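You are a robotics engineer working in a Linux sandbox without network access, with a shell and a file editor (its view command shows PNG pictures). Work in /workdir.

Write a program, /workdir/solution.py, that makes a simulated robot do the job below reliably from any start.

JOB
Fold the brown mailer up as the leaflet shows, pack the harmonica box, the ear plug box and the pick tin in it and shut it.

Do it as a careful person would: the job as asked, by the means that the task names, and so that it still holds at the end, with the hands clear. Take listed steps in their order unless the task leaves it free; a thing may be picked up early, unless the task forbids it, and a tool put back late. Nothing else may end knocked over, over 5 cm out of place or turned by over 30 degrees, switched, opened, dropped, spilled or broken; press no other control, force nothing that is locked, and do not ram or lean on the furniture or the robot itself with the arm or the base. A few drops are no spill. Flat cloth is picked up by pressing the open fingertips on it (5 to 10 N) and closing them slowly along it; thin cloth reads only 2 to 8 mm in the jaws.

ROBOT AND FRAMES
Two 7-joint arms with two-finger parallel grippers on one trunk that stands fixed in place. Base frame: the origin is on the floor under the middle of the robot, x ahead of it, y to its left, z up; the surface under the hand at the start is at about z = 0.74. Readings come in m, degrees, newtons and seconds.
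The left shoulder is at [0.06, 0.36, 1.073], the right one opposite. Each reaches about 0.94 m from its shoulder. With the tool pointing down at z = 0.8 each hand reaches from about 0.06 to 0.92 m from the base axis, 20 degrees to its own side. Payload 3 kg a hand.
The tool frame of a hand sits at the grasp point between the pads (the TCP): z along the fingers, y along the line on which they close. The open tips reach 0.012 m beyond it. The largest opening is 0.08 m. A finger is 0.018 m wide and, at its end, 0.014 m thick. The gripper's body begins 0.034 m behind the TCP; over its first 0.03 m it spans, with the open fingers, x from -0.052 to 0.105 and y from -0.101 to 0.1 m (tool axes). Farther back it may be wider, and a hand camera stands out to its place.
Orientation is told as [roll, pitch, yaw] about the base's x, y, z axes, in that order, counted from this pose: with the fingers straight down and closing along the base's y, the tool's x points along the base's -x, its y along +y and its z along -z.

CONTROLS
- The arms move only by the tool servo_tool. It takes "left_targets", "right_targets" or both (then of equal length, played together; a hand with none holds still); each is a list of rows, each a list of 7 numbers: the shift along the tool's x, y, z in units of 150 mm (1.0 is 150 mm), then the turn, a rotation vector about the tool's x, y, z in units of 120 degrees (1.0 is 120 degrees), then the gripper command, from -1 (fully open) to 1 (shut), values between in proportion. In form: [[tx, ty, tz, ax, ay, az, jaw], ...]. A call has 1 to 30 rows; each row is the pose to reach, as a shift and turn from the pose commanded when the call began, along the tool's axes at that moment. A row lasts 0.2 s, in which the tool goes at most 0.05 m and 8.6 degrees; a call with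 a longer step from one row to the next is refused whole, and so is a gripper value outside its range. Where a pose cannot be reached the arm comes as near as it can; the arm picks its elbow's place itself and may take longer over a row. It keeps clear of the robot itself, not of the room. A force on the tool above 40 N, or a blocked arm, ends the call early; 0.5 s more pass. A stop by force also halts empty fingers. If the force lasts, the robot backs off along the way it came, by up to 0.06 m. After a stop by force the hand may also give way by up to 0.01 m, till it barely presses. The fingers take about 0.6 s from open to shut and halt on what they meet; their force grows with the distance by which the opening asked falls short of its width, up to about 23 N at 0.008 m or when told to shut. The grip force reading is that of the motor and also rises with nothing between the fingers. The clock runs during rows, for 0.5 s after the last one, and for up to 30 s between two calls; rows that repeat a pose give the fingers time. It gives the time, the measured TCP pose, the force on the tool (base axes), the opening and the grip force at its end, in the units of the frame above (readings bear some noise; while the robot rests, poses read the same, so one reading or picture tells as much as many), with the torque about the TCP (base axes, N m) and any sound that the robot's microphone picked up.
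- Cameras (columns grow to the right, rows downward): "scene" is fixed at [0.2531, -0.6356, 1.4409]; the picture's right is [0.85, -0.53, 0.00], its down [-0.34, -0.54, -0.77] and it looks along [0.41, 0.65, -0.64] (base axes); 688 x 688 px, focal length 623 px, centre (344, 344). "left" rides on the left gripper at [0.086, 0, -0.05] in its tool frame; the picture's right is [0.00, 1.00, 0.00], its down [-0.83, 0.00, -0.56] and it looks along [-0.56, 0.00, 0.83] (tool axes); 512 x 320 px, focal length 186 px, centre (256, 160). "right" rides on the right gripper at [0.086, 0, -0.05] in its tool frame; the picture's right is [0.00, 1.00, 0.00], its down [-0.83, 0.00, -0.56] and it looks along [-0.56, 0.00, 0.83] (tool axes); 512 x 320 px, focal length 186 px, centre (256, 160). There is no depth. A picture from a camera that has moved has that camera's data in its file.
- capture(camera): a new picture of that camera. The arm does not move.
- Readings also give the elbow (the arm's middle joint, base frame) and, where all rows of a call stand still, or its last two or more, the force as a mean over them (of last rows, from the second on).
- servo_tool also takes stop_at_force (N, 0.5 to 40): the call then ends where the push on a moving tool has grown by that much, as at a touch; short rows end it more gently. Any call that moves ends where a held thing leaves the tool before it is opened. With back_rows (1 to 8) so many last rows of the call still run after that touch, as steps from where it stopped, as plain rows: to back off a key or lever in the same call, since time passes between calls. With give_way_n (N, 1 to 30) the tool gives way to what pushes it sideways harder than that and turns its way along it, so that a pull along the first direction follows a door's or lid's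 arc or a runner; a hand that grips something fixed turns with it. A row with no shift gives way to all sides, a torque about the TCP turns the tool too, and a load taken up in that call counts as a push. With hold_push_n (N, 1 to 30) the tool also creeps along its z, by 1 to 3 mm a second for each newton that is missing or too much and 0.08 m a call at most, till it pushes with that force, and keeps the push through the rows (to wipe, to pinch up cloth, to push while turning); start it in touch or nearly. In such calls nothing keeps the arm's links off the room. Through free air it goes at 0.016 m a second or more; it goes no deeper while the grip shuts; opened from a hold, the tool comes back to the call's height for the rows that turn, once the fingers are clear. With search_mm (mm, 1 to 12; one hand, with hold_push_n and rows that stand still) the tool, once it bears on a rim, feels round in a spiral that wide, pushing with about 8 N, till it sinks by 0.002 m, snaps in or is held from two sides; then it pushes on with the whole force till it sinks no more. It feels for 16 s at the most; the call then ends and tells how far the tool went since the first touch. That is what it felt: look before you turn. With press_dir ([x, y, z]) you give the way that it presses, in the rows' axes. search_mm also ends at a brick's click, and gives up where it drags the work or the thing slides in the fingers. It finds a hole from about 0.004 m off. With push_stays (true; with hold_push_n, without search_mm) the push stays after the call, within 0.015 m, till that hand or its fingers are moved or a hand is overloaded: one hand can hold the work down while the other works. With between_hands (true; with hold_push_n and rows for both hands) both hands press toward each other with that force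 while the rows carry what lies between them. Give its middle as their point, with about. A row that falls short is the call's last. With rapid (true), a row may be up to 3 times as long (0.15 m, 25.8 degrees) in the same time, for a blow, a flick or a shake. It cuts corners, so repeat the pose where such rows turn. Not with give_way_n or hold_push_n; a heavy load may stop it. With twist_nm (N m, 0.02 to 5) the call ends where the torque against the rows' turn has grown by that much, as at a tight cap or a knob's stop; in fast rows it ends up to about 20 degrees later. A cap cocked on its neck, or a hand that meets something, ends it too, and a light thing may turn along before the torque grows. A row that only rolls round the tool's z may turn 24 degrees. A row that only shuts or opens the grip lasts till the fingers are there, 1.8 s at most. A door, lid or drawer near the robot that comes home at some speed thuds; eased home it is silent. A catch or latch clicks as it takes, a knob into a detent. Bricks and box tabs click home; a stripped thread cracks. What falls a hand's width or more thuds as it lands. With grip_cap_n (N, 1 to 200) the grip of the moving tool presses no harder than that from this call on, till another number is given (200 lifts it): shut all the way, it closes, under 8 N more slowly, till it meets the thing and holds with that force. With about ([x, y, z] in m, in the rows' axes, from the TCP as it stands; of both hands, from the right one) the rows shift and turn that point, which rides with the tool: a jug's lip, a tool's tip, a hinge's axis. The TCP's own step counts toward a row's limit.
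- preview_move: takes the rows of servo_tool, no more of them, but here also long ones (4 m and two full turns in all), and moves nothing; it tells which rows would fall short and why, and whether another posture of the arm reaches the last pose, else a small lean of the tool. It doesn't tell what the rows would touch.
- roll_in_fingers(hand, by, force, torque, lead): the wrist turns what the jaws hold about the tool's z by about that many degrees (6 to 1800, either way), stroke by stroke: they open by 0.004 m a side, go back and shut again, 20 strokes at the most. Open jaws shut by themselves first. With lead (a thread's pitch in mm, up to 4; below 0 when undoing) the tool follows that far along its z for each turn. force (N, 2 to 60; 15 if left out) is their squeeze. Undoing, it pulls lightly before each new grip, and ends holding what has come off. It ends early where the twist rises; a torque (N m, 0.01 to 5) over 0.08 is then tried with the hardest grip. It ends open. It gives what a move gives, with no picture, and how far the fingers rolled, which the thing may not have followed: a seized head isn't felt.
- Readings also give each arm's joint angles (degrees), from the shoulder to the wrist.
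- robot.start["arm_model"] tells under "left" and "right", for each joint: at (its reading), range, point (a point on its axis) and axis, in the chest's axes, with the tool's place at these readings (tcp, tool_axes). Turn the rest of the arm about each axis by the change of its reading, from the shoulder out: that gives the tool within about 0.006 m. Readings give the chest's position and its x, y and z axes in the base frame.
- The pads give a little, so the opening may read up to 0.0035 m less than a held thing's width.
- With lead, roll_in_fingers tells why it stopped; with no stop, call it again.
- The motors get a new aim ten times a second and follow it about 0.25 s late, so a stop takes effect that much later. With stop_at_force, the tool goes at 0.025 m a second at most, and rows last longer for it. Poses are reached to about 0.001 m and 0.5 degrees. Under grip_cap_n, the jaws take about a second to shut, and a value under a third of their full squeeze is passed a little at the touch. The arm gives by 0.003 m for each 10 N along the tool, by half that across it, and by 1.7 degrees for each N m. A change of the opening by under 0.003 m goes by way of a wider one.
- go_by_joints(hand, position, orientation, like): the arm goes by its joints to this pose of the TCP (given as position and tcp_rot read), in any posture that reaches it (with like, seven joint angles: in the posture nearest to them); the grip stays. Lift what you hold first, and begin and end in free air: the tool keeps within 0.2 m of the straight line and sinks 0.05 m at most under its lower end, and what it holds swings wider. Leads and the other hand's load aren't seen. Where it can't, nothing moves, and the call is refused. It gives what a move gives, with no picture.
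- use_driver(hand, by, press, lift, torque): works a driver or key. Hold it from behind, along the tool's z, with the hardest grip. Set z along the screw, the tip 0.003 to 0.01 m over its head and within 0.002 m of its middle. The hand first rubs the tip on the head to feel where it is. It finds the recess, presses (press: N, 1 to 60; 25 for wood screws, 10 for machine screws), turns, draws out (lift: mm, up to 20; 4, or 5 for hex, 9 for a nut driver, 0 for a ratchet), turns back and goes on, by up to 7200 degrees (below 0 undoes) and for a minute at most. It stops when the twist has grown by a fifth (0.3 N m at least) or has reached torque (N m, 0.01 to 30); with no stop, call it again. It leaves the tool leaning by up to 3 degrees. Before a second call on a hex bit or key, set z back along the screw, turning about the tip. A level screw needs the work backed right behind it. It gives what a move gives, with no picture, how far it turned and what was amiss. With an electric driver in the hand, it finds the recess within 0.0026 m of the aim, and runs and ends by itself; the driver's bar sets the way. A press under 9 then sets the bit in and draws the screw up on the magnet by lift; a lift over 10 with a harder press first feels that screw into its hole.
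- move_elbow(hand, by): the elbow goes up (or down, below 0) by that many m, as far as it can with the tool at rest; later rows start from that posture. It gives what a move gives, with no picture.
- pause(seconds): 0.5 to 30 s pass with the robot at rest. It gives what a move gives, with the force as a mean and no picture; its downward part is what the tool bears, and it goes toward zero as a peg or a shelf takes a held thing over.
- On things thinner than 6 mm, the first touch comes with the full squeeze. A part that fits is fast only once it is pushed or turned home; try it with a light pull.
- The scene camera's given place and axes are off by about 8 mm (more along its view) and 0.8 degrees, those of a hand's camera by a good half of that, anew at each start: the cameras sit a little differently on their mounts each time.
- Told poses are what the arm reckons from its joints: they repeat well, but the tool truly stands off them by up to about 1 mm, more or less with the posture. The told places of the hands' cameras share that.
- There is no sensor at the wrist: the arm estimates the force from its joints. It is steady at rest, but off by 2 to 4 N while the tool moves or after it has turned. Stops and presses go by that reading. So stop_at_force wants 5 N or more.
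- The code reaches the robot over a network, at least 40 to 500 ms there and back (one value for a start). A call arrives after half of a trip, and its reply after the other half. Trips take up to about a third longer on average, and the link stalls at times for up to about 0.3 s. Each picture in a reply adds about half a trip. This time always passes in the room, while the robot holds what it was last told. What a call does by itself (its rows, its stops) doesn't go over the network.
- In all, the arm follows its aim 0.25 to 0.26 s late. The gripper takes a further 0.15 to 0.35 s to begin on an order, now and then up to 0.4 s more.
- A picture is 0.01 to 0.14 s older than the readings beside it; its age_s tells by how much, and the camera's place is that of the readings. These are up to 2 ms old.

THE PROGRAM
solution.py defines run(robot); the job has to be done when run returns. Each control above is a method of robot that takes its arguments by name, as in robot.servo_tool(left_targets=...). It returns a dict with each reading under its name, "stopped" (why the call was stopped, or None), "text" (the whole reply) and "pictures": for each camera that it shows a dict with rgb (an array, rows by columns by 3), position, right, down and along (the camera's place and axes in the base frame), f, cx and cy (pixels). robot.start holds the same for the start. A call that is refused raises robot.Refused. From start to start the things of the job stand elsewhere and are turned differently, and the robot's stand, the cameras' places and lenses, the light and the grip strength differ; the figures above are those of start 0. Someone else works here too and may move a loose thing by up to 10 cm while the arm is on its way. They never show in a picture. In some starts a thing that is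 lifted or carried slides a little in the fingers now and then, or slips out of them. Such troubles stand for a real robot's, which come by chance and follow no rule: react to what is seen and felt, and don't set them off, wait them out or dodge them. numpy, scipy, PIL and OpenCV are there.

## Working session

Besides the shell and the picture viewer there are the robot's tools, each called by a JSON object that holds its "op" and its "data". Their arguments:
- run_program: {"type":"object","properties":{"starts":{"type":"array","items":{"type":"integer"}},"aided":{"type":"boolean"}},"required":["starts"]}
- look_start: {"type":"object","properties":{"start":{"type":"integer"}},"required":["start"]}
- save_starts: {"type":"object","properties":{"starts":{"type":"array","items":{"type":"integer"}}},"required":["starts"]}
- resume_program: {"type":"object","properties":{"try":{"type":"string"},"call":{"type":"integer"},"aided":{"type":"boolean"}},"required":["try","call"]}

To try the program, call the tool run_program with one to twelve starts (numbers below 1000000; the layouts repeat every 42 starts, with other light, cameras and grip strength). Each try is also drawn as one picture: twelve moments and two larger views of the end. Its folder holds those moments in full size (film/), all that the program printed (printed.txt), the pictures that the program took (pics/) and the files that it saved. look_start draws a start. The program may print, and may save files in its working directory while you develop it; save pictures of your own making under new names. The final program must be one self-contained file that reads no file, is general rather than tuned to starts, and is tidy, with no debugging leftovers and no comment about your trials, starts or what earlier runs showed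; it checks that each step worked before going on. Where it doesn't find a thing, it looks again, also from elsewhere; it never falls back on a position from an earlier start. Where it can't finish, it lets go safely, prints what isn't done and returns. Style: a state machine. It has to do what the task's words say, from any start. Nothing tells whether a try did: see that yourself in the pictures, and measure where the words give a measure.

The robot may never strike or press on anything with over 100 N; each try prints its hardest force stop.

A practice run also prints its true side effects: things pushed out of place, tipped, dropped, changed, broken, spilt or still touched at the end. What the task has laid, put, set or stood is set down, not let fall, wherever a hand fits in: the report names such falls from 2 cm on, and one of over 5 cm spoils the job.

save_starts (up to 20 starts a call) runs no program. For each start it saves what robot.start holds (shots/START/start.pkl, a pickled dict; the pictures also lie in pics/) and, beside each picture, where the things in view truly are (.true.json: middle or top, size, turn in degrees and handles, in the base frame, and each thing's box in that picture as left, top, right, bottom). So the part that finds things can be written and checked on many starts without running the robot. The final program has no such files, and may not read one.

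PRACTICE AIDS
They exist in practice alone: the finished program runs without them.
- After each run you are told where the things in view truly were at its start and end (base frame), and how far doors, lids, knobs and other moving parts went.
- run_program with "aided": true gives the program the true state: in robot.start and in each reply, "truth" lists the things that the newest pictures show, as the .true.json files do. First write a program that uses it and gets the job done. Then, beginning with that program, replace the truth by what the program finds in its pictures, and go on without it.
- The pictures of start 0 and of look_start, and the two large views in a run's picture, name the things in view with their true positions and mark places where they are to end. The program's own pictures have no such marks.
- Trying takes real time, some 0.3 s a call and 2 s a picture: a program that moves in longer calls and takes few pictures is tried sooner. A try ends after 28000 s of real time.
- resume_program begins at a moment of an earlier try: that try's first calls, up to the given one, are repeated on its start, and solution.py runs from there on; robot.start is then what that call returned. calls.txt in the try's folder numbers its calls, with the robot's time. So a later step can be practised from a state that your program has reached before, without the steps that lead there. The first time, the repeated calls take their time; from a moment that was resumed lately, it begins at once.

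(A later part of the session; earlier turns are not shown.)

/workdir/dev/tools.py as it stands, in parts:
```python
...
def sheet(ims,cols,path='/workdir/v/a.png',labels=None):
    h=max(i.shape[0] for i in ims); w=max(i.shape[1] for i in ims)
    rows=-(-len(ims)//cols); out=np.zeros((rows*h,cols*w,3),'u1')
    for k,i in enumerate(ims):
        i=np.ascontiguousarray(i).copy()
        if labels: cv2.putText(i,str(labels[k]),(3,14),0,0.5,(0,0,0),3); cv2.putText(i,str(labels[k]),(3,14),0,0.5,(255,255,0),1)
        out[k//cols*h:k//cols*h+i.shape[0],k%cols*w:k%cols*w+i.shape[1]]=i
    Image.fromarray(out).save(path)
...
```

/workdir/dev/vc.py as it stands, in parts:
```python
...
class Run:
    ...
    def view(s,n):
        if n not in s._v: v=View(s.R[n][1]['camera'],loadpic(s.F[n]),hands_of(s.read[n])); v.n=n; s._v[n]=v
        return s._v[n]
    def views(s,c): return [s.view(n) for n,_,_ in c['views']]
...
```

```bash
cd /workdir && grep -A22 -m1 "^-- 16" runs/057_start90/log.txt | cut -c1-130; grep -B8 "AGAIN survey" runs/057_start89/log.txt | cut -c1-130; cat > tmp/q.py <<'EOF'
from vc import *
ims=[];lab=[]
r=Run('057_start90')
for c in r.cases:
    if c['kind']=='thing' and c['pose'] is None and len(ims)<2: ims.append(r.views(c)[0].rgb); lab.append(c['n'])
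r=Run('057_start85')
for c in r.cases:
    if c['kind']=='thing' and c['args'] and c['args'][0]<30: ims.append(r.views(c)[0].rgb); lab.append(c['n'])
r=Run('057_start89'); ims+=[r.view(n).rgb for n in r.caps if 18<n<22][:1]; lab+=['89']
sheet(ims,3,labels=lab)
EOF
dev/py tmp/q.py
```

```text
-- 16 fold the right wing #184
  16.1 #185 t=419 L3[0 -5 20] r30  | 464 164 1 3
  16.2 #186 t=420 L3[-1 -4 20] r30 
  loc #188 q=0.44 v2 0.3s moved 0 -1 -0 err -1.4 -1.3 -0.3
  16.3 #189 t=426 l3[0 -4 19] R3[-8 -1 2] FW=86 BW=81 RW=-4 | 467 166 3 1
  16.4 #190 t=429 l6[-2 3 18] R80[-4 -15 9] FW=83 RW=29 | 478 180 12 0
  16.5 #191 t=436 l6[-16 13 18] R22[12 -25 8] RW=18 | 476 186 13 1
  16.6 #192 t=445 l6[-16 14 18] r22[12 -25 7]  | 476 187 13 1
  16.7 #193 t=448 l3[-1 -0 16] R80 BW=89 RW=26 | 467 169 2 0
  loc #195 q=0.46 v2 0.4s moved 3 5 1 err -0.4 -1.7 -0.5
  meas RW=26 true 26
  AGAIN fold the right wing False
-- 16 fold the right wing #195
  16.8 #196 t=450 L3[-1 -0 16] r80  | 466 169 2 0
  16.9 #197 t=451 L3[-1 -0 16] r80 
  loc #199 q=0.57 v2 0.2s moved -0 -0 -0 err -0.6 -2.0 -0.7
  16.10 #200 t=455 l3[0 -1 16] R0 FW=86 | 465 168 1 0
  16.11 #201 t=458 l3[0 -0 17] R80 RW=134
  16.12 #202 t=461 l3[-0 -1 17] R18 RW=158 | 465 167 1 0
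  16.13 #203 t=470 l3[-1 -1 17] r18  | 464 167 1 0
  16.14 #204 t=473 l3[-1 -1 16] R80 BW=87 RW=94
  loc #206 q=0.57 v2 0.2s moved -2 -1 -1 err -0.1 -1.4 -0.5
  meas RW=94 true 94
  1.4 #15 t=40 l80 R80 
  AGAIN make room at the front edge survey
-- 0 survey #15
  0.5 #16 t=43 l80[0 -5 6] R80 
  0.6 #17 t=48 l80 r80 
  0.7 #18 t=53 L80 r80 
  0.8 #19 t=57 l80 r80 
  survey 600.6 226.9 109.6 true 557.0 354.0 110.0 corner [292. 536.] {'e': '363 1 67', 'p': '569 11 114', 'h': '468 14 160'}
  AGAIN survey False
```

View /workdir/v/a.png

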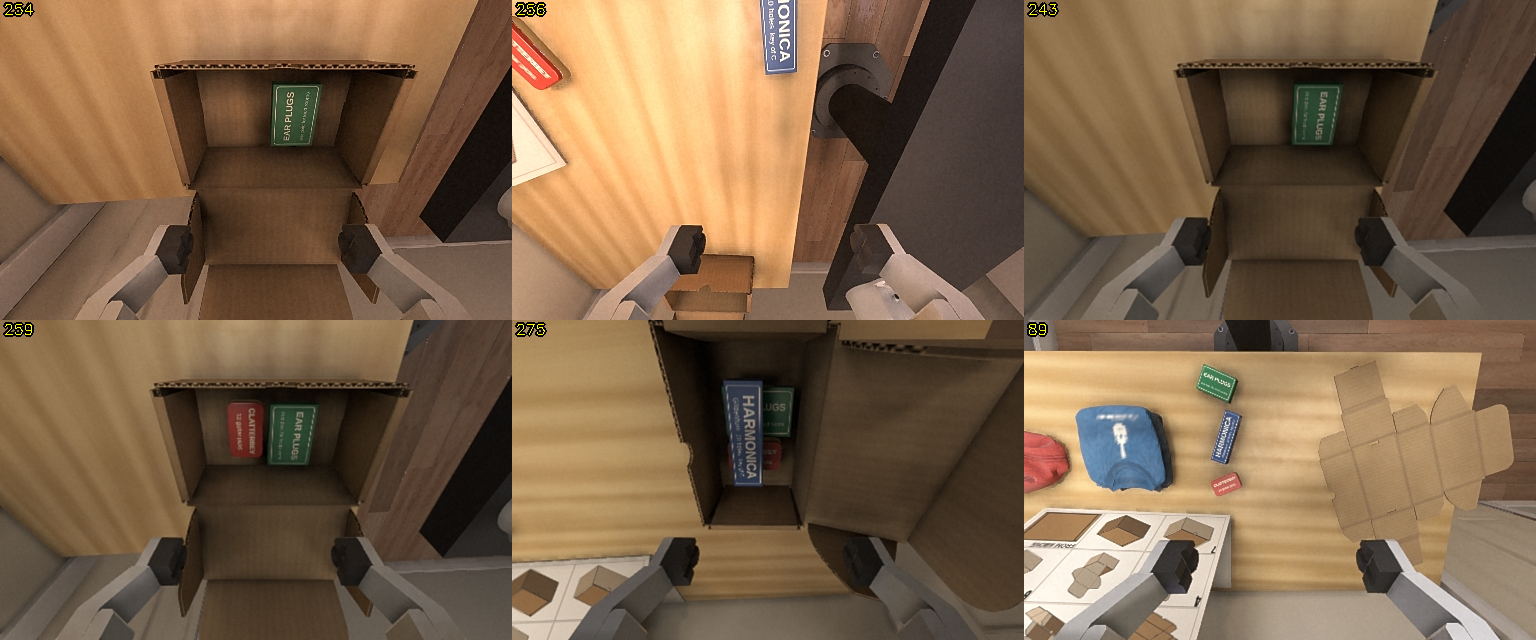

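```bash
cd /workdir; wc -l src/*; cat src/a_head.py src/b_blank.py
```

```text
   87 src/a_head.py
  124 src/b_blank.py
  134 src/c_vision.py
   86 src/d_search.py
  214 src/e_arms.py
  114 src/f_eyes.py
   94 src/g_plan.py
  484 src/h_job.py
  222 src/i_pack.py
 1559 total
"""Fold the brown mailer, pack the three things in it and shut it.

Lengths are in mm and angles in degrees.  The mailer's own frame lies on the table under the
middle of its floor: X points to the lid, Y to the left.  A side is +1 (left) or -1 (right).
"""
import re
from collections import Counter, namedtuple
from contextlib import suppress
from functools import partial
from itertools import cycle

import cv2
import numpy as np
from scipy.linalg import block_diag
from scipy.optimize import least_squares
from scipy.spatial.transform import Rotation

TABLE = 740.0
HANDS = ('left', 'right')
LEFT, RIGHT = 1, -1
DOWN = np.diag([-1.0, 1.0, -1.0])       # tool axes with the fingers straight down
TIP = np.array([0.0, 0.0, 12.0])        # middle of the fingertips in the tool frame


# ---------------------------------------------------------------- geometry

def sind(a):
    return np.sin(np.radians(a))


def cosd(a):
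    return np.cos(np.radians(a))


def unit(a):
    return np.array([cosd(a), sind(a)])


def wrap(a, middle=0.0, period=360.0):
    return (a - middle + period / 2) % period - period / 2 + middle


def turn_by(vector):
    return cv2.Rodrigues(np.radians(np.asarray(vector, float)))[0]


def turn_of(matrix):
    return Rotation.from_matrix(matrix).as_rotvec(degrees=True)


def rx(a):
    return turn_by((a, 0, 0))


def ry(a):
    return turn_by((0, a, 0))


def rz(a):
    return turn_by((0, 0, a))


def span(a, b, step):
    """Values from a to b, both included, at most step apart."""
    return np.linspace(a, b, 2 + int(abs(b - a) / step))


def corners(low, high):
    return np.array([(x, y, z) for x in (low[0], high[0]) for y in (low[1], high[1])
                     for z in (low[2], high[2])], float)


def hand_on(side):
    return 'left' if side == LEFT else 'right'


def hand_boxes(gap):
    """The hand as boxes (low and high corner) in its tool frame; the first four are fingers."""
    g = gap / 2
    return np.array([
        [(-9, g, -7), (9, g + 14, 12)], [(-9, -g - 14, -7), (9, -g, 12)],
        [(-11, g + 5, -36), (11, g + 26, -7)], [(-11, -g - 26, -36), (11, -g - 5, -7)],
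        [(-24, -103, -108), (24, 103, -34)],        # body
        [(-52, -16, -86), (-24, 16, -45)],          # block behind the body
        [(67, -14, -69), (105, 14, -31)],           # camera
        [(-44, -44, -290), (44, 44, -108)]], float)  # last link


# ---------------------------------------------------------------- the mailer

Panel = namedtuple('Panel', 'parent crease outline')


def both_halves(half):
    return half + [(x, -y) for x, y in half[::-1]]


def blank_panels():
    """The flat blank.  A panel folds up by a right-handed turn about its crease."""
    panels = {
        'floor': Panel(None, None, both_halves([(-49, 88.2), (49, 88.2)])),
        'front': Panel('floor', [(-49, -84.8), (-49, 84.8)], both_halves(
            [(-111.3, 3), (-116, 9.3), (-122.1, 11), (-122.1, 84.8), (-49, 84.8)])),
        'back': Panel('floor', [(49, 84.8), (49, -84.8)],
                      both_halves([(49, 84.8), (122.1, 84.8)])),
        'lid': Panel('back', [(122.1, 77.2), (122.1, -77.2)],
                     both_halves([(122.1, 77.2), (216.6, 77.2)])),
        'flap': Panel('lid', [(216.6, 72), (216.6, -72)],
                      both_halves([(216.6, 72), (257, 72), (267, 70), (275, 65), (280, 57),
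                                   (282, 47)]))}
    ear = [(52.5, 84.8), (52.5, 125), (56, 129), (104, 129), (118.4, 104), (119.5, 84.8)]
    left_side = {
        'front ear': ('front', 84.8, -119.5, -52.5, [(-x, y) for x, y in ear[::-1]]),
        'back ear': ('back', 84.8, 52.5, 119.5, ear),
        'wing': ('lid', 77.2, 126, 209, [(125.5, 77.2), (132, 100), (145.5, 121), (164.5, 140.3),
                                         (186.3, 140.3), (208.3, 77.2)]),
        'outer': ('floor', 88.2, -49, 49,
                  [(-50.5, 88.2), (-50.5, 161.3), (50.5, 161.3), (50.5, 88.2)]),
        'top': ('outer', 161.3, -46, 46, [(-46, 161.3), (-46, 168.1), (46, 168.1), (46, 161.3)]),
        'inner': ('top', 168.1, -46, 46,
                  [(-46, 168.1), (-43, 238.8), (-11, 238.8), (-9, 242), (9, 242), (11, 238.8),
                   (43, 238.8), (46, 168.1)])}
    for side in (LEFT, RIGHT):
        for name, (parent, y, x0, x1, outline) in left_side.items():
            prefix = hand_on(side) + ' '
            panels[prefix + name] = Panel(parent if parent in panels else prefix + parent,
                                          [(x0, side * y), (x1, side * y)][::side],
                                          [(px, side * py) for px, py in outline][::side])
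    return panels


PANELS = blank_panels()
NAMES = list(PANELS)
SLOTS = [[(x, side * y) for x, y in ((-11, 79.2), (11, 79.2), (11, 83.6), (-11, 83.6))][::side]
         for side in (LEFT, RIGHT)]
POSE = ['x', 'y', 'yaw', 'tilt']        # tilt: the floor rocks up about its front crease


class Blank:
    """Which panel covers each spot of the flat blank, and points along its cuts and creases."""
    SCALE, BORDER = 4, 300

    def __init__(self):
        self.map = np.full((2 * self.SCALE * self.BORDER,) * 2, 255, np.uint8)
        loops = [(i, panel.outline) for i, panel in enumerate(PANELS.values())]
        for label, loop in loops + [(255, slot) for slot in SLOTS]:
            cells = np.round((np.array(loop)[:, ::-1] + self.BORDER) * self.SCALE)
            cv2.fillPoly(self.map, [cells.astype(np.int32)], label)
        rows = []
        for i, loop in loops + [(0, slot) for slot in SLOTS]:
            for a, b in zip(loop, loop[1:] + loop[:1]):
                for p, along in self.points_on(a, b):
                    if self.panel_at(p + 0.8 * np.array([-along[1], along[0]])) == 255:
                        rows += [(i, 0, *p, z, *along, 0) for z in (-1.5, 1.5)]
        for i, panel in list(enumerate(PANELS.values()))[1:]:
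            for p, along in self.points_on(*panel.crease):
                rows += [(i, 1, *p, z, *along, 0) for z in (-1.5, 1.5)]
        rows = np.array(rows)
        self.panel, self.on_crease = rows[:, 0].astype(int), rows[:, 1] > 0
        self.points, self.along = rows[:, 2:5], rows[:, 5:]
        self.across = np.cross([0, 0, 1], self.along)

    @staticmethod
    def points_on(a, b, step=5.0):
        a, b = np.array(a, float), np.array(b, float)
        length = np.linalg.norm(b - a)
        count = int(round(length / step))
        return [(a + (b - a) * (k + 0.5) / count, (b - a) / length) for k in range(count)]

    def panel_at(self, p):
        cell = np.clip(np.round((p + self.BORDER) * self.SCALE), 0, len(self.map) - 1).astype(int)
        return self.map[cell[..., 0], cell[..., 1]]

    @staticmethod
    def frames(state):
        """Turn and shift of each panel, from the flat blank to the base frame."""
        turns = [rz(state['yaw']) @ ry(-state['tilt'])]
        shifts = [(state['x'], state['y'], TABLE + 1.5) + 49 * (turns[0] - rz(state['yaw']))[:, 0]]
        for name in NAMES[1:]:
            parent = NAMES.index(PANELS[name].parent)
            a, b = (np.array([*end, 0.0]) for end in PANELS[name].crease)
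            turns.append(turns[parent] @ turn_by(np.sign(b - a) * state[name]))
            shifts.append(shifts[parent] + (turns[parent] - turns[-1]) @ a)
        return np.array(turns), np.array(shifts)

    def edges(self, state):
        """The edge points and their directions in the base frame, and which of them are sharp."""
        turns, shifts = self.frames(state)
        fold = np.array([0.0] + [state[name] for name in NAMES[1:]])[self.panel]
        half = np.clip(fold, -130, 130) / 2 * self.on_crease
        depth = self.points[:, 2] / np.where(self.points[:, 2] * half > 0, cosd(half), 1)
        flat = self.points + self.across * (depth * sind(half))[:, None]
        flat[:, 2] = depth * cosd(half)
        return (np.einsum('nij,nj->ni', turns[self.panel], flat) + shifts[self.panel],
                np.einsum('nij,nj->ni', turns[self.panel], self.along),
                ~self.on_crease | (abs(fold) > 25))

    def hides(self, state, eye, points):
        """Which of the points the card hides from the eye."""
        hidden = np.zeros(len(points), bool)
        for i, (turn, shift) in enumerate(zip(*self.frames(state))):
            e, p = (eye - shift) @ turn, (points - shift) @ turn
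            behind = p[:, 2] * e[2] < 0
            p = p[behind]
            crossing = p + (e - p) * (p[:, 2] / (p[:, 2] - e[2]))[:, None]
            hidden[behind] |= self.panel_at(crossing[:, :2]) == i
        return hidden


BLANK = Blank()
```

```bash
cd /workdir; cat src/c_vision.py src/d_search.py
```

```text
# ---------------------------------------------------------------- seeing

MOUNT = {hand: [f'{hand} camera {k}' for k in ('x', 'y', 'z', 'rx', 'ry', 'rz')] for hand in HANDS}
MOUNTS = MOUNT['left'] + MOUNT['right']
MOUNT_DOUBT = np.diag(np.square((3.5, 3.5, 8, 0.4, 0.4, 0.4) * 2))
# Brightness, warmth and yellowness of a log colour, each scaled to the grain of a picture.
CHANNELS = np.float32([[15, 15, 15], [80, 0, -80], [-73, 140, -67]])
Fit = namedtuple('Fit', 'merit quality state')


class View:
    """A picture from a hand camera, with the places of both hands at that moment."""

    def __init__(self, hand, picture, hands):
        self.hand, self.hands = hand, hands
        self.rgb = np.asarray(picture['rgb'])
        self.eye = np.array(picture['position']) * 1000
        self.axes = np.array([picture[k] for k in ('right', 'down', 'along')]).T
        self.focal, self.middle = picture['f'], np.array([picture['cx'], picture['cy']]) - 0.5
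        self.size = np.array(self.rgb.shape[1::-1])
        self.colour = cv2.GaussianBlur(self.rgb.astype(np.float32), (0, 0), 0.6) + 8

    def camera(self, state):
        """Place and axes, corrected by what is known of the camera's mount."""
        fix = np.array([state[k] for k in MOUNT[self.hand]])
        return self.eye + self.axes @ fix[:3], self.axes @ turn_by(fix[3:])

    def project(self, state, points):
        eye, axes = self.camera(state)
        p = (points - eye) @ axes
        return self.middle + self.focal * p[..., :2] / np.maximum(p[..., 2:], 1e-3)

    def shows(self, state, points):
        """Which of the points lie in the picture and not behind a hand."""
        eye, axes = self.camera(state)
        pixel = self.project(state, points)
        seen = ((pixel > 4) & (pixel < self.size - 5)).all(1) & ((points - eye) @ axes[:, 2] > 25)
        for hand, (tcp, tool, gap) in self.hands.items():
            e, ray = (eye - tcp) @ tool, (points[seen] - eye) @ tool + 1e-9
            boxes = hand_boxes(gap)[:4 if hand == self.hand else None] + [[-3], [3]]
            reach = (boxes[:, :, None] - e) / ray
            enter, leave = reach.min(1).max(2), reach.max(1).min(2)
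            seen[seen] = ~((enter < leave) & (enter < 1) & (leave > 0)).any(0)
        return seen

    def steps_near(self, pixel, tangent, reach=30):
        """Sharp colour steps beside edge points: offsets in pixels, and strengths from 0 to 1."""
        normal = tangent[:, ::-1] * [-1, 1]
        offsets = np.arange(-reach - 2, reach + 3)
        grid = (pixel[:, None, None] + normal[:, None, None] * offsets[:, None, None]
                + tangent[:, None, None] * np.linspace(-3, 3, 5)[:, None]).astype(np.float32)
        patch = cv2.remap(self.colour, grid.reshape(len(pixel), -1, 2), None, cv2.INTER_LINEAR,
                          borderMode=cv2.BORDER_REPLICATE).reshape(*grid.shape[:3], 3)
        line = patch.mean(2)
        level = cv2.blur(line, (7, 1))[:, 1:-1]
        across = np.linalg.norm(((line[:, 2:] - line[:, :-2]) / level) @ CHANNELS.T, axis=2)
        along = np.linalg.norm(((patch[:, 1:-1, -1] - patch[:, 1:-1, 0]) / level) @ CHANNELS.T,
                               axis=2) / 3
        before, here, after = across[:, :-2], across[:, 1:-1], across[:, 2:]
        floor = cv2.erode(across, np.ones((1, 7))) + 0.7 * along
        height = np.maximum(across - floor, 0)[:, 1:-1] * ((here > before) & (here >= after))
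        shift = 0.5 * (after - before) / np.maximum(2 * here - before - after, 1e-3)
        rival = 0.3 * cv2.dilate(height, np.ones((1, 9))) + 2.0
        strength = height ** 2 / (height ** 2 + rival ** 2)
        best = np.argsort(-strength, axis=1)[:, :10]
        return (np.take_along_axis(offsets[2:-2] + np.clip(shift, -0.5, 0.5), best, 1),
                np.take_along_axis(strength, best, 1))


def edge_evidence(views, state, keys):
    """For each edge point in view: how the keys move it, and the steps beside it."""
    points, along, sharp = BLANK.edges(state)
    nudged = [{**state, key: state[key] + 0.1} for key in keys]
    moved = [points if 'camera' in key else BLANK.edges(other)[0]
             for key, other in zip(keys, nudged)]
    parts = [(np.zeros((0, len(keys))), np.zeros((0, 10)), np.zeros((0, 10)))]
    for view in views:
        seen = sharp & view.shows(state, points)
        seen[seen] = ~BLANK.hides(state, view.camera(state)[0], points[seen])
        pixel = view.project(state, points)
        tangent = view.project(state, points + along) - pixel
        length = np.linalg.norm(tangent, axis=1, keepdims=True)
        seen &= length[:, 0] > 0.2
        if seen.any():
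            pixel, tangent = pixel[seen], tangent[seen] / length[seen]
            normal = tangent[:, ::-1] * [-1, 1]
            slope = [((view.project(other, p[seen]) - pixel) * normal).sum(1) / 0.1
                     for other, p in zip(nudged, moved)]
            parts.append((np.reshape(slope, (len(keys), len(pixel))).T,
                          *view.steps_near(pixel, tangent)))
    return [np.concatenate(part) for part in zip(*parts)]


def fit_mailer(views, guess, doubt):
    """Match the model's edges to the pictures.  doubt tells how far each value may be off.

    The cameras' mounts are refined along with them.
    """
    keys = list(doubt) + MOUNTS
    covariance = block_diag(np.diag(np.square(list(doubt.values()))), guess['mount doubt'])
    trust, prior = np.linalg.inv(covariance), np.array([guess[key] for key in keys])
    state, values = dict(guess), prior.copy()
    starts = np.random.default_rng(0).multivariate_normal(0 * prior, 1.5 * covariance, 12)
    starts[0] = 0
    for blur in (0.6, 0.2, 0.05):
        slope, offset, strength = edge_evidence(views, state, keys)
        spread = (slope @ covariance * slope).sum(1)
        results = []
        for step in starts:
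            for width in blur * 0.7 ** np.arange(10):
                variance = (0.6 + width ** 2 * spread)[:, None]
                near = strength * np.exp(-0.5 * (offset - (slope @ step)[:, None]) ** 2 / variance)
                weight = 0.15 * near / (near.sum(1, keepdims=True) + 0.25) / variance
                normal = (slope.T * weight.sum(1)) @ slope + trust
                step = np.linalg.solve(normal, slope.T @ (weight * offset).sum(1)
                                       + trust @ (prior - values))
            change = values + step - prior
            results.append((near.max(1, initial=0).sum() - change @ trust @ change, step, normal))
        _, step, normal = max(results, key=lambda result: result[0])
        values += step
        state.update(zip(keys, values))
        starts = starts[:4] * 0.4
    state['mount doubt'] = np.linalg.inv(normal)[len(doubt):, len(doubt):] + MOUNT_DOUBT / 300
    _, offset, strength = edge_evidence(views, state, [])
    backed = (strength * np.exp(-0.5 * (offset / 1.2) ** 2)).max(1, initial=0)
    return Fit((backed - 0.25).sum(), backed.sum() / (len(backed) + 20), state)


def best_of(fits, head_start=0.0):
    """The best fit; the first one, which is the expected one, may be given a head start."""
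    return max(fits, key=lambda fit: fit.merit + head_start * (fit is fits[0]))


CELL = 4.0
GRID_X, GRID_Y = np.arange(60, 1200, CELL), np.arange(-560, 760, CELL)
Thing = namedtuple('Thing', 'size bevel hues')
THINGS = {'ear plug box': Thing((68, 48, 18), 0, [(100, 175)]),
          'pick tin': Thing((61, 37, 17), 4, [(-15, 12), (-15, 14)]),
          'harmonica box': Thing((106, 32, 22), 0, [(205, 255), (213, 255), (217, 255)])}


def yellow_slopes(views, state):
    """A map of the table plane, seen from above: the way in which it gets more like the wood."""
    ground = np.stack(np.meshgrid(GRID_X, GRID_Y, [TABLE + 1.5], indexing='ij'), -1)[:, :, 0]
    total, count = 0.0, 0.0
    for view in views:
        pixel = view.project(state, ground).astype(np.float32)
        yellow = np.log(cv2.remap(view.colour, pixel, None, cv2.INTER_LINEAR) + 1) @ CHANNELS[2]
        slope = np.dstack(np.gradient(cv2.GaussianBlur(yellow, (0, 0), 1.2)))
        seen = view.shows(state, ground[::3, ::3].reshape(-1, 3)).reshape(len(GRID_X[::3]), -1)
        seen = cv2.erode(cv2.resize(seen.astype(np.float32), yellow.shape[::-1]), np.ones((5, 5)))
        total += seen[..., None] * slope / (np.linalg.norm(slope, axis=2, keepdims=True) + 0.4)
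        count += seen[..., None]
    return (total / np.maximum(count, 1)).astype(np.float32)


def blank_candidates(slopes, count=3):
    """The poses at which the flat blank's outline suits the map best."""
    half = 72
    cells = np.stack(np.meshgrid(*[np.arange(-half, half + 1) * CELL] * 2, indexing='ij'), -1)
    found = []
    for yaw in range(-120, 240, 4):
        card = BLANK.panel_at(cells @ rz(yaw)[:2, :2]) < 255
        outward = -np.dstack(np.gradient(cv2.GaussianBlur(card.astype(np.float32), (0, 0), 1.5)))
        _, score, _, (j, i) = cv2.minMaxLoc(cv2.matchTemplate(slopes, outward, cv2.TM_CCORR))
        found.append((score, {'x': GRID_X[i + half], 'y': GRID_Y[j + half], 'yaw': float(yaw)}))
    peaks = [b for a, b, c in zip(found[-1:] + found, found, found[1:] + found)
             if a[0] < b[0] >= c[0]]
    return [pose for _, pose in sorted(peaks, key=lambda peak: -peak[0])[:count]]


def table_corner(slopes, state):
    """Where the table's front edge (x) and its left edge (y) run, around the mailer."""
    rise = slopes[:, GRID_Y < state['y'] + 200, 0].sum(1)
    front = GRID_X[np.argmax(rise * (GRID_X < state['x']))]
    fall = -slopes[(GRID_X > front) & (GRID_X < front + 550), :, 1].sum(0)
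    return np.array([front, GRID_Y[np.argmax(fall * (GRID_Y > state['y']))]])


def thing_corners(name, pose, base=0.0):
    (length, width, height), bevel, _ = THINGS[name]
    box = np.vstack([corners((-x, -y, 0), (x, y, height))
                     for x, y in np.array([length, width]) / 2 - np.eye(2) * bevel])
    return box @ rz(pose[2]).T + (pose[0], pose[1], TABLE + base)


def find_thing(view, state, name, base=0.0):
    """x, y and yaw of a thing that lies flat at that height, from the outline of its colour."""
    length, width, height = THINGS[name].size
    hue, saturation, _ = cv2.split(cv2.cvtColor(view.colour - 8, cv2.COLOR_RGB2HSV))
    ways = unit(np.arange(0, 360, 10))
    eye, axes = view.camera(state)
    best, least = None, 0.06
    for low, high in THINGS[name].hues:
        mask = ((wrap(hue, 120) > low) & (wrap(hue, 120) < high) & (saturation > 0.2))
        mask = cv2.morphologyEx(mask.astype(np.uint8), cv2.MORPH_CLOSE, np.ones((5, 5)))
        for contour in cv2.findContours(mask, cv2.RETR_EXTERNAL, cv2.CHAIN_APPROX_SIMPLE)[0]:
            hull = cv2.convexHull(contour)[:, 0]
            rays = np.c_[(hull - view.middle) / view.focal, np.ones(len(hull))] @ axes.T
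            if cv2.contourArea(hull) < 150 or rays[:, 2].max() > -0.1:
                continue
            top = eye + rays * (TABLE + base + 0.7 * height - eye[2]) / rays[:, 2:]
            middle, sides, angle = cv2.minAreaRect(top[:, :2].astype(np.float32))
            if not (0.7 < max(sides) / length < 1.6 and 0.7 < min(sides) / width < 2.2):
                continue
            extent = (hull @ ways).max(0)

            def misfit(pose):
                pixel = view.project(state, thing_corners(name, pose, base))
                gaps = (pixel @ ways).max(0) - extent
                return gaps - np.clip(gaps.mean(), 0, 2.5)      # colour ends short of the edge

            fit = least_squares(misfit, [*middle, angle + 90 * (sides[1] > sides[0])], method='lm')
            error = np.sqrt(np.mean(fit.fun ** 2) / cv2.contourArea(hull))
            if error < least:
                best, least = fit.x, error
    return best
```

```bash
cd /workdir; cat src/e_arms.py src/f_eyes.py src/g_plan.py
```

```text
# ---------------------------------------------------------------- moving

class Trouble(Exception):
    """The job cannot go on."""


# A waypoint: place of the TCP, tool axes and jaw gap (None keeps them), then its pace: at most
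# step mm and turn degrees a row, in at least so many rows.
Way = namedtuple('Way', 'place axes gap step turn rows', defaults=(None, None, None, 40, 8, 1))
MIDDLE_YAW = {'left': -65, 'right': 80}
POSE_NOISE = np.diag([0.55 ** 2] * 3 + [np.radians(0.15) ** 2] * 3)


def lean_and_yaw(hand, axes):
    """Tool axes as two angles of lean and a yaw within the range of that hand's wrist."""
    up = -axes[:, 2]
    hinge = np.cross((0, 0, 1), up)
    size = np.linalg.norm(hinge) + 1e-12
    lean = hinge / size * np.degrees(np.arctan2(size, up[2]))
    level = turn_by(-lean) @ axes @ DOWN
    yaw = np.degrees(np.arctan2(level[1, 0], level[0, 0]))
    return np.array([lean[0], lean[1], wrap(yaw, MIDDLE_YAW[hand])])


def axes_between(hand, start, end, count):
    path = np.linspace(lean_and_yaw(hand, start), lean_and_yaw(hand, end), count + 1)
    return [turn_by((a, b, 0)) @ rz(yaw) @ DOWN for a, b, yaw in path]


class Arms:
    """Plays waypoints on the robot and keeps track of the poses that it was told."""

    def __init__(self, robot):
        self.robot, self.reading = robot, dict(robot.start)
        self.aim, self.aim_doubt, self.clicks = {}, {}, 0
        for hand in HANDS:
            self.aim[hand] = Way(gap=min(self.width(hand), 80))
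            self.adopt_measured_pose(hand)

    def pose(self, hand):
        turn = Rotation.from_euler('xyz', self.reading[hand + '_tcp_rot'], degrees=True)
        return np.array(self.reading[hand + '_position']) * 1000, turn.as_matrix() @ DOWN

    def width(self, hand):
        return self.reading[hand + '_grip_width'] * 1000

    def lag(self, hand):
        """How far the hand has given way to what it touches."""
        return self.pose(hand)[0] - self.aim[hand].place

    def call(self, control, **arguments):
        try:
            reply = getattr(self.robot, control)(**arguments)
        except self.robot.Refused as refusal:
            raise Trouble(f'the robot refused a move: {refusal}') from refusal
        self.reading.update(reply)
        self.clicks += 'heard: click' in reply['text']
        return reply

    def wait(self, seconds):
        self.call('pause', seconds=seconds)

    def limit_grip(self, hand, force):
        self.call('servo_tool', **{hand + '_targets': self.targets(hand, [self.aim[hand]])},
                  grip_cap_n=force)

    def view(self, hand):
        picture = self.call('capture', camera=hand)['pictures'][hand]
        return View(hand, picture, {h: (*self.pose(h), self.width(h)) for h in HANDS})

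    def set_posture(self, hand, way, joints):
        angles = Rotation.from_matrix(way.axes @ DOWN).as_euler('xyz', degrees=True)
        self.call('go_by_joints', hand=hand, position=[x / 1000 for x in way.place],
                  orientation=angles.tolist(), like=joints)
        self.adopt_measured_pose(hand)

    def adopt_measured_pose(self, hand):
        self.aim[hand] = Way(*self.pose(hand), self.aim[hand].gap)
        self.aim_doubt[hand] = 2 * POSE_NOISE

    def advance_aim(self, hand, aim, free):
        """Rows are relative, so the aim drifts; in free air the measured pose corrects it."""
        lever = np.eye(6)
        lever[:3, 3:] = np.cross(np.eye(3), self.aim[hand].place - aim.place)
        doubt = lever @ self.aim_doubt[hand] @ lever.T + 0.003 * POSE_NOISE
        self.aim[hand], self.aim_doubt[hand] = aim, doubt
        error = np.r_[self.lag(hand), np.radians(turn_of(self.pose(hand)[1] @ aim.axes.T))]
        if free and np.linalg.norm(error[:3]) > 2.5:
            self.adopt_measured_pose(hand)
        elif free:
            gain = doubt @ np.linalg.inv(doubt + POSE_NOISE)
            fix = gain @ error
            self.aim[hand] = Way(aim.place + fix[:3], turn_by(np.degrees(fix[3:])) @ aim.axes,
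                                 aim.gap)
            self.aim_doubt[hand] = doubt - gain @ doubt

    def cut_into_rows(self, paths):
        rows, here = {hand: [] for hand in paths}, dict(self.aim)
        for ways in zip(*paths.values()):
            goals, count = {}, 1
            for hand, way in zip(paths, ways):
                goal = goals[hand] = Way(*(old if new is None else new
                                           for old, new in zip(here[hand][:3], way)))
                turns = axes_between(hand, here[hand].axes, goal.axes, 4)
                angle = 4 * max(np.linalg.norm(turn_of(a.T @ b)) for a, b in zip(turns, turns[1:]))
                length = np.linalg.norm(goal.place - here[hand].place)
                count = max(count, way.rows, int(max(length / way.step, angle / way.turn) + 0.999))
            for hand, goal in goals.items():
                poses = zip(np.linspace(here[hand].place, goal.place, count + 1),
                            axes_between(hand, here[hand].axes, goal.axes, count))
                rows[hand] += [Way(place, axes, goal.gap) for place, axes in poses][1:]
                here[hand] = rows[hand][-1]
        return rows

    def targets(self, hand, rows):
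        place, axes = self.aim[hand][:2]
        return [np.r_[(row.place - place) @ axes / 150, turn_of(axes.T @ row.axes) / 120,
                      1 - row.gap / 40].tolist() for row in rows]

    def rows_after_stop(self, rows, why):
        """What is left of a stopped move, led in by a slow return to where it broke off."""
        row = re.search(r'row (\d+)', why)
        done = max(0, int(row[1]) - 2) if row else 0
        rest = {hand: rows[hand][done:] if hand in rows else [self.aim[hand]] for hand in HANDS}
        for hand in HANDS:
            self.adopt_measured_pose(hand)
        moved = [hand for hand in HANDS if hand in rows
                 or np.linalg.norm(rest[hand][0].place - self.aim[hand].place) > 1.5]
        lead = self.cut_into_rows({hand: [Way(*rest[hand][0][:3], 1.2, 1)] for hand in moved})
        count = max(map(len, rest.values()))
        return {hand: lead[hand] + (rest[hand] + rest[hand][-1:] * count)[1:count]
                for hand in moved}

    def accept_shortfall(self, hand, goal):
        self.adopt_measured_pose(hand)
        place, axes = self.pose(hand)
        if max(np.linalg.norm(goal.place - place) / 12,
               np.linalg.norm(turn_of(goal.axes @ axes.T)) / 4) > 1:
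            raise Trouble('a pose is out of reach')

    def move(self, paths, free=False):
        """Play the hands' waypoints together.  free: they end touching nothing."""
        rows, stops = self.cut_into_rows(paths), 0
        while any(rows.values()):
            reply = self.call('servo_tool', **{hand + '_targets': self.targets(hand, part[:30])
                                               for hand, part in rows.items()})
            if reply['stopped']:
                rows, stops = self.rows_after_stop(rows, reply['stopped']), stops + 1
                if stops > (2 if 'force' in reply['stopped'] else 5):
                    raise Trouble('a hand is blocked')
            else:
                for hand, part in rows.items():
                    if f'{hand} hand out of reach' in reply['text']:
                        self.accept_shortfall(hand, part[:30][-1])
                    else:
                        self.advance_aim(hand, part[:30][-1], free and len(part) <= 30)
                rows = {hand: part[30:] for hand, part in rows.items()}

    def go(self, hand, *ways, free=False):
        self.move({hand: ways}, free)


def camera_at(eye, axes, **more):
    return Way(np.asarray(eye) - axes @ (86, 0, -50), axes, **more)


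def from_side(side, lean, camera=-1):
    """Tool axes that lean out to a side and close along X; the camera is inside (+1) or outside."""
    return rx(-side * lean) @ rz(90 * side * camera) @ DOWN


class Frame:
    """The mailer's frame; it makes waypoints out of places and axes given in it."""

    def __init__(self, x, y, yaw):
        self.pose = np.array([x, y, yaw])
        self.origin, self.turn = np.array([x, y, TABLE]), rz(yaw)

    def to_base(self, place):
        return self.origin + np.asarray(place) @ self.turn.T

    def way(self, place, axes, gap=None, point=TIP, **pace):
        """Bring that point of the tool to the place."""
        return Way(self.to_base(place - axes @ point), self.turn @ axes, gap, **pace)

    def touch(self, place, normal, axes, gap, **pace):
        """Bring the fingertips onto a face that runs through the place."""
        tips = corners((-8.7, -gap / 2 - 13.5, 0), (8.7, gap / 2 + 13.5, 0))
        return self.way(place - (tips @ axes.T @ normal).min() * np.asarray(normal), axes, gap,
                        **pace)


class FrontGrip:
    """A hand on the top edge of the front wall, y out from the middle and leaning to that side."""

    def __init__(self, hold, frame, angle):
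        self.hold, self.frame, self.angle = hold, frame, angle
        self.hand, self.y, self.lean, self.height = hold

    def way(self, angle=None, gap=None, out=0, lift=0, rock=0, upright=False, **pace):
        """The wall at that angle, the floor lifted or rocked up about its back crease."""
        angle = self.angle if angle is None else angle
        axes = ry((self.angle if upright else angle) - 90) @ from_side(np.sign(self.y), self.lean)
        x, z = (self.height + out) * unit(angle)
        place = (49, 0, 1.5) + ry(rock) @ (-98 - x, self.y, z + lift)
        return self.frame.way(place, ry(rock) @ axes, gap, **pace)

    def rolled(self, angle, pivot, **pace):
        """The floor rolled about a line on the table that runs along X at Y = pivot."""
        place, axes = self.way()[:2]
        hinge, roll = self.frame.to_base((0, pivot, 0)), turn_by(angle * self.frame.turn[:, 0])
        return Way(hinge + roll @ (place - hinge), roll @ axes, **pace)


# ---------------------------------------------------------------- keeping track

GOOD_FIT, FAIR_FIT, POOR_FIT = 0.44, 0.38, 0.3
RIGHT_REST = Way(np.array([450.0, -150.0, 1030.0]), rz(90) @ DOWN, 80)
ELBOW_IN = [-48, -45, 70, 139, 45, 68, -96]     # lets the right hand lean far out for folding
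ELBOW_UP = [29, -15, 0, 142, 0, 53, -62]
LEFT_ELBOW_UP = [-10, -5, 10, 142, 3, 45, -60]


class Eyes:
    """What is known of the mailer's place and folds, of the table and of the three things."""

    def __init__(self, arms):
        self.arms = arms
        self.state = {**dict.fromkeys(POSE + NAMES[1:] + MOUNTS, 0.0), 'mount doubt': MOUNT_DOUBT}
        self.views, self.things, self.table_corner = [], {}, None

    @property
    def frame(self):
        return Frame(*(self.state[key] for key in POSE[:3]))

    def look(self, **ways):
        """Move these hands and take a picture with each."""
        self.arms.move({hand: [way] for hand, way in ways.items()}, free=True)
        return [self.arms.view(hand) for hand in ways]

    def survey(self):
        """Find the flat blank from high above, then calibrate both cameras on it."""
        views = [self.arms.view(hand) for hand in HANDS]
        slopes = yellow_slopes(views, self.state)
        doubt = {'x': 6, 'y': 6, 'yaw': 2.5}
        fit = best_of([fit_mailer(views, {**self.state, **pose}, doubt)
                       for pose in blank_candidates(slopes)])
        if fit.quality < POOR_FIT:
            return False
        pose = {key: fit.state[key] for key in POSE}
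        middle = np.array([pose['x'], pose['y'], TABLE])
        views += self.look(left=camera_at(middle + (-20, 110, 190), ry(26) @ DOWN),
                           right=camera_at(middle + (-50, -220, 150), rz(90) @ DOWN))
        views += self.look(left=camera_at(middle + (90, 110, 200), ry(-10) @ rz(-179) @ DOWN))
        fit = fit_mailer(views, {**self.state, **pose}, doubt)
        if fit.quality < FAIR_FIT:
            return False
        self.state = fit.state
        self.table_corner = table_corner(slopes, self.state)
        self.note_things(views[:2])
        return True

    def note_things(self, views):
        for view in views:
            for name in THINGS:
                pose = find_thing(view, self.state, name)
                if pose is not None:
                    self.things[name] = pose

    def search(self, expected, spreads):
        """The best fit around the last pose, from starts that lie farther and farther off."""
        doubt = {name: 3 for name in ('front', 'back', 'lid', 'flap') if self.state[name]}
        doubt.update(dict.fromkeys(expected, 6), x=4, y=4, yaw=1.5)
        guess, chance = {**self.state, **expected}, np.random.default_rng(0)
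        fits = [fit_mailer(self.views, guess, {**doubt, 'x': 1, 'y': 1, 'yaw': 0.8})]
        for spread in spreads:
            start = self.frame.pose + chance.uniform(-1, 1, 3) * (spread, spread, spread / 6)
            fits.append(fit_mailer(self.views, {**guess, **dict(zip(POSE, start))}, doubt))
            if best_of(fits).quality > GOOD_FIT:
                break
        return best_of(fits, head_start=15)

    def glance(self, expected, wanted=FAIR_FIT):
        """Whether the mailer is seen near its last place, with these folds about as expected."""
        self.views = [self.arms.view(hand) for hand in HANDS]
        fit = self.search(expected, np.linspace(0, 24, 7))
        if fit.quality > wanted:
            self.state = fit.state
        return fit.quality > wanted

    def locate(self, expected=(), spare=()):
        """Find the mailer.  If a glance does not show it, the spare hands rise to see more."""
        if self.glance(dict(expected)):
            return
        for hand in spare:
            back = self.arms.aim[hand]
            self.views += self.look(**{hand: Way(back.place + (0, 0, 70))})
            self.arms.go(hand, back._replace(step=20), free=True)
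        fit = self.search(dict(expected), np.linspace(0, 1, 120) ** 0.5 * 110)
        if fit.quality < POOR_FIT:
            raise Trouble('the mailer is not to be seen')
        self.state = fit.state

    def angle_of(self, panel, least):
        """The angle of a fold in the last pictures; it may have sprung back as far as least."""
        fits = [fit_mailer(self.views, {**self.state, panel: start}, {panel: 7})
                for start in span(self.state[panel], least, 20)]
        self.state[panel] = best_of(fits, head_start=4).state[panel]
        return self.state[panel]

    def measure(self, panel, expected, least, spare=()):
        self.locate({panel: expected}, spare)
        return self.angle_of(panel, least)

    def find(self, name):
        """Look for a thing on the table: first where it was last seen, then all over."""
        spots = [self.things[name][:2]] if name in self.things else []
        spots += [self.table_corner + offset for offset in ((150, -480), (120, -300), (120, -650))]
        for spot, height in zip(spots, [230] * (name in self.things) + [330] * 3):
            eye = (min(spot[0], self.table_corner[0] + 280), spot[1] - 90, TABLE + height)
            view, = self.look(right=camera_at(eye, rz(90) @ DOWN, gap=80))
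            self.things.pop(name, None)
            self.note_things([view])
            if name in self.things:
                return self.things[name]
        raise Trouble(f'the {name} is not to be seen')


# ---------------------------------------------------------------- finding room

RIGHT_SHOULDER, RIGHT_REACH = np.array([60.0, -360.0]), 785.0
# Where the right hand stands out farthest from the mailer: place, axes and gap.
FARTHEST_RIGHT = [((-8, -275, 29), rx(28) @ DOWN, 0), ((78, -158, 127), from_side(RIGHT, 80), 0),
                  ((47, -150, 52), from_side(RIGHT, 75, 1), 80)]


def shortfall(value, wanted):
    return np.maximum(wanted - value, 0)


def leaflet_points(corner):
    """The sloping face and the left end of the leaflet's stand at the back of the table."""
    face = [(345 + 0.53 * z, -y, z) for z in range(0, 270, 15) for y in range(430, 870, 15)]
    end = [(x, -430, z) for z in range(0, 270, 15) for x in range(345, 550, 15) if x > 345 + 0.53 * z]
    return np.array(face + end) + (*corner, TABLE)


def thing_points(things):
    """Points all over the tops of the things."""
    grid = np.array([(x, y, 1) for x in np.linspace(-0.5, 0.5, 7) for y in (-0.5, 0, 0.5)])
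    return np.vstack([np.zeros((0, 3))] + [Frame(*pose).to_base(grid * THINGS[name].size)
                                           for name, pose in things.items()])


def hand_clearance(way, points):
    inside = (points - way.place) @ way.axes
    low, high = hand_boxes(way.gap).transpose(1, 0, 2)[:, :, None]
    return np.maximum(low - inside, inside - high).max(2).min()


class Room:
    """Where the open blank can lie and be slid without pushing anything."""

    def __init__(self, corner, things):
        self.corner = corner
        foot = [(x, -430) for x in range(345, 550, 15)] + [(345, -y) for y in range(430, 700, 15)]
        self.points = np.vstack([corner + foot, thing_points(things)[:, :2]]) @ (1, 1j)
        air = (BLANK.map[::BLANK.SCALE, ::BLANK.SCALE] == 255).astype(np.uint8)
        self.distance = (cv2.distanceTransform(air, cv2.DIST_L2, 5)
                         - cv2.distanceTransform(1 - air, cv2.DIST_L2, 5))
        self.obstacles = np.vstack([leaflet_points(corner), thing_points(things)])
        self.work_place = self.best_work_place()

    def clearance(self, poses):
        seen = (self.points - (poses[..., :2] @ (1, 1j))[..., None]) \
            * np.exp(-1j * np.radians(poses[..., 2:]))
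        i, j = (np.clip(v + BLANK.BORDER, 0, len(self.distance) - 1).astype(int)
                for v in (seen.real, seen.imag))
        return self.distance[i, j].min(-1)

    def best_work_place(self):
        """The pose for folding: on the table, in reach of both hands, and with room for them."""
        poses = np.array([(x, y, 0) for x in np.arange(max(475, self.corner[0] + 100), 620, 8)
                          for y in self.corner[1] - np.arange(110, 210, 8)])
        reach = np.linalg.norm(poses[:, :2] - (50, 28) - RIGHT_SHOULDER, axis=1)
        for_blank = self.clearance(poses)
        for_hand = np.array([[hand_clearance(Frame(*pose).way(*reaching), self.obstacles)
                              for reaching in FARTHEST_RIGHT] for pose in poses])
        cost = (np.linalg.norm(poses[:, :2] - (492, self.corner[1] - 170), axis=1)
                + 2 * shortfall(for_blank, 40) + 5 * shortfall(for_blank, 8)
                + (shortfall(for_hand, 25) + 10 * shortfall(for_hand, 3)).sum(1)
                + 20 * shortfall(RIGHT_REACH, reach))
        return poses[np.argmin(cost)]

    def path(self, start, goal, grip_y):
        """Poses from start to goal, by way of the detour that keeps best clear."""
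        detours = np.random.default_rng(0).normal(size=(300, 1, 3)) * (50, 60, 15)
        detours[0] = 0
        share = np.linspace(0, 1, 25)[:, None]
        poses = start + (goal - start) * share + detours * np.sin(np.pi * share)
        hand = poses[..., :2] @ (1, 1j) + (-70 + 1j * grip_y) * np.exp(1j * np.radians(poses[..., 2]))
        faults = (shortfall(self.clearance(poses), 15)
                  + 3 * shortfall(RIGHT_REACH, abs(hand - RIGHT_SHOULDER @ (1, 1j)))
                  + 3 * shortfall(poses[..., 0] - self.corner[0], 80)
                  + 3 * shortfall(self.corner[1] - poses[..., 1], 110))
        length = np.linalg.norm(np.diff(poses, axis=1) * (1, 1, 3), axis=2).sum(1)
        return poses[np.argmin(3 * faults.sum(1) + length)]


def choose_grasp(name, pose, obstacles):
    """The waypoint to take a thing from above, and whether it takes it squarely across."""
    length, width, height = THINGS[name].size
    options = []
    for skew, gap in ((0, width + 24), (0, width + 12), (90, length + 14), (22, 80), (-22, 80)):
        for yaw in wrap(pose[2] + skew, 45, 180) + np.array([0, 180]):
            if gap < 83 and yaw < 200:
                way = Frame(*pose[:2], yaw).way((0, 0, height - 10), DOWN, min(gap, 80))
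                options.append((min(hand_clearance(way, obstacles), 4), -len(options), way, skew))
    *_, way, skew = max(options)
    return way, skew == 0
```

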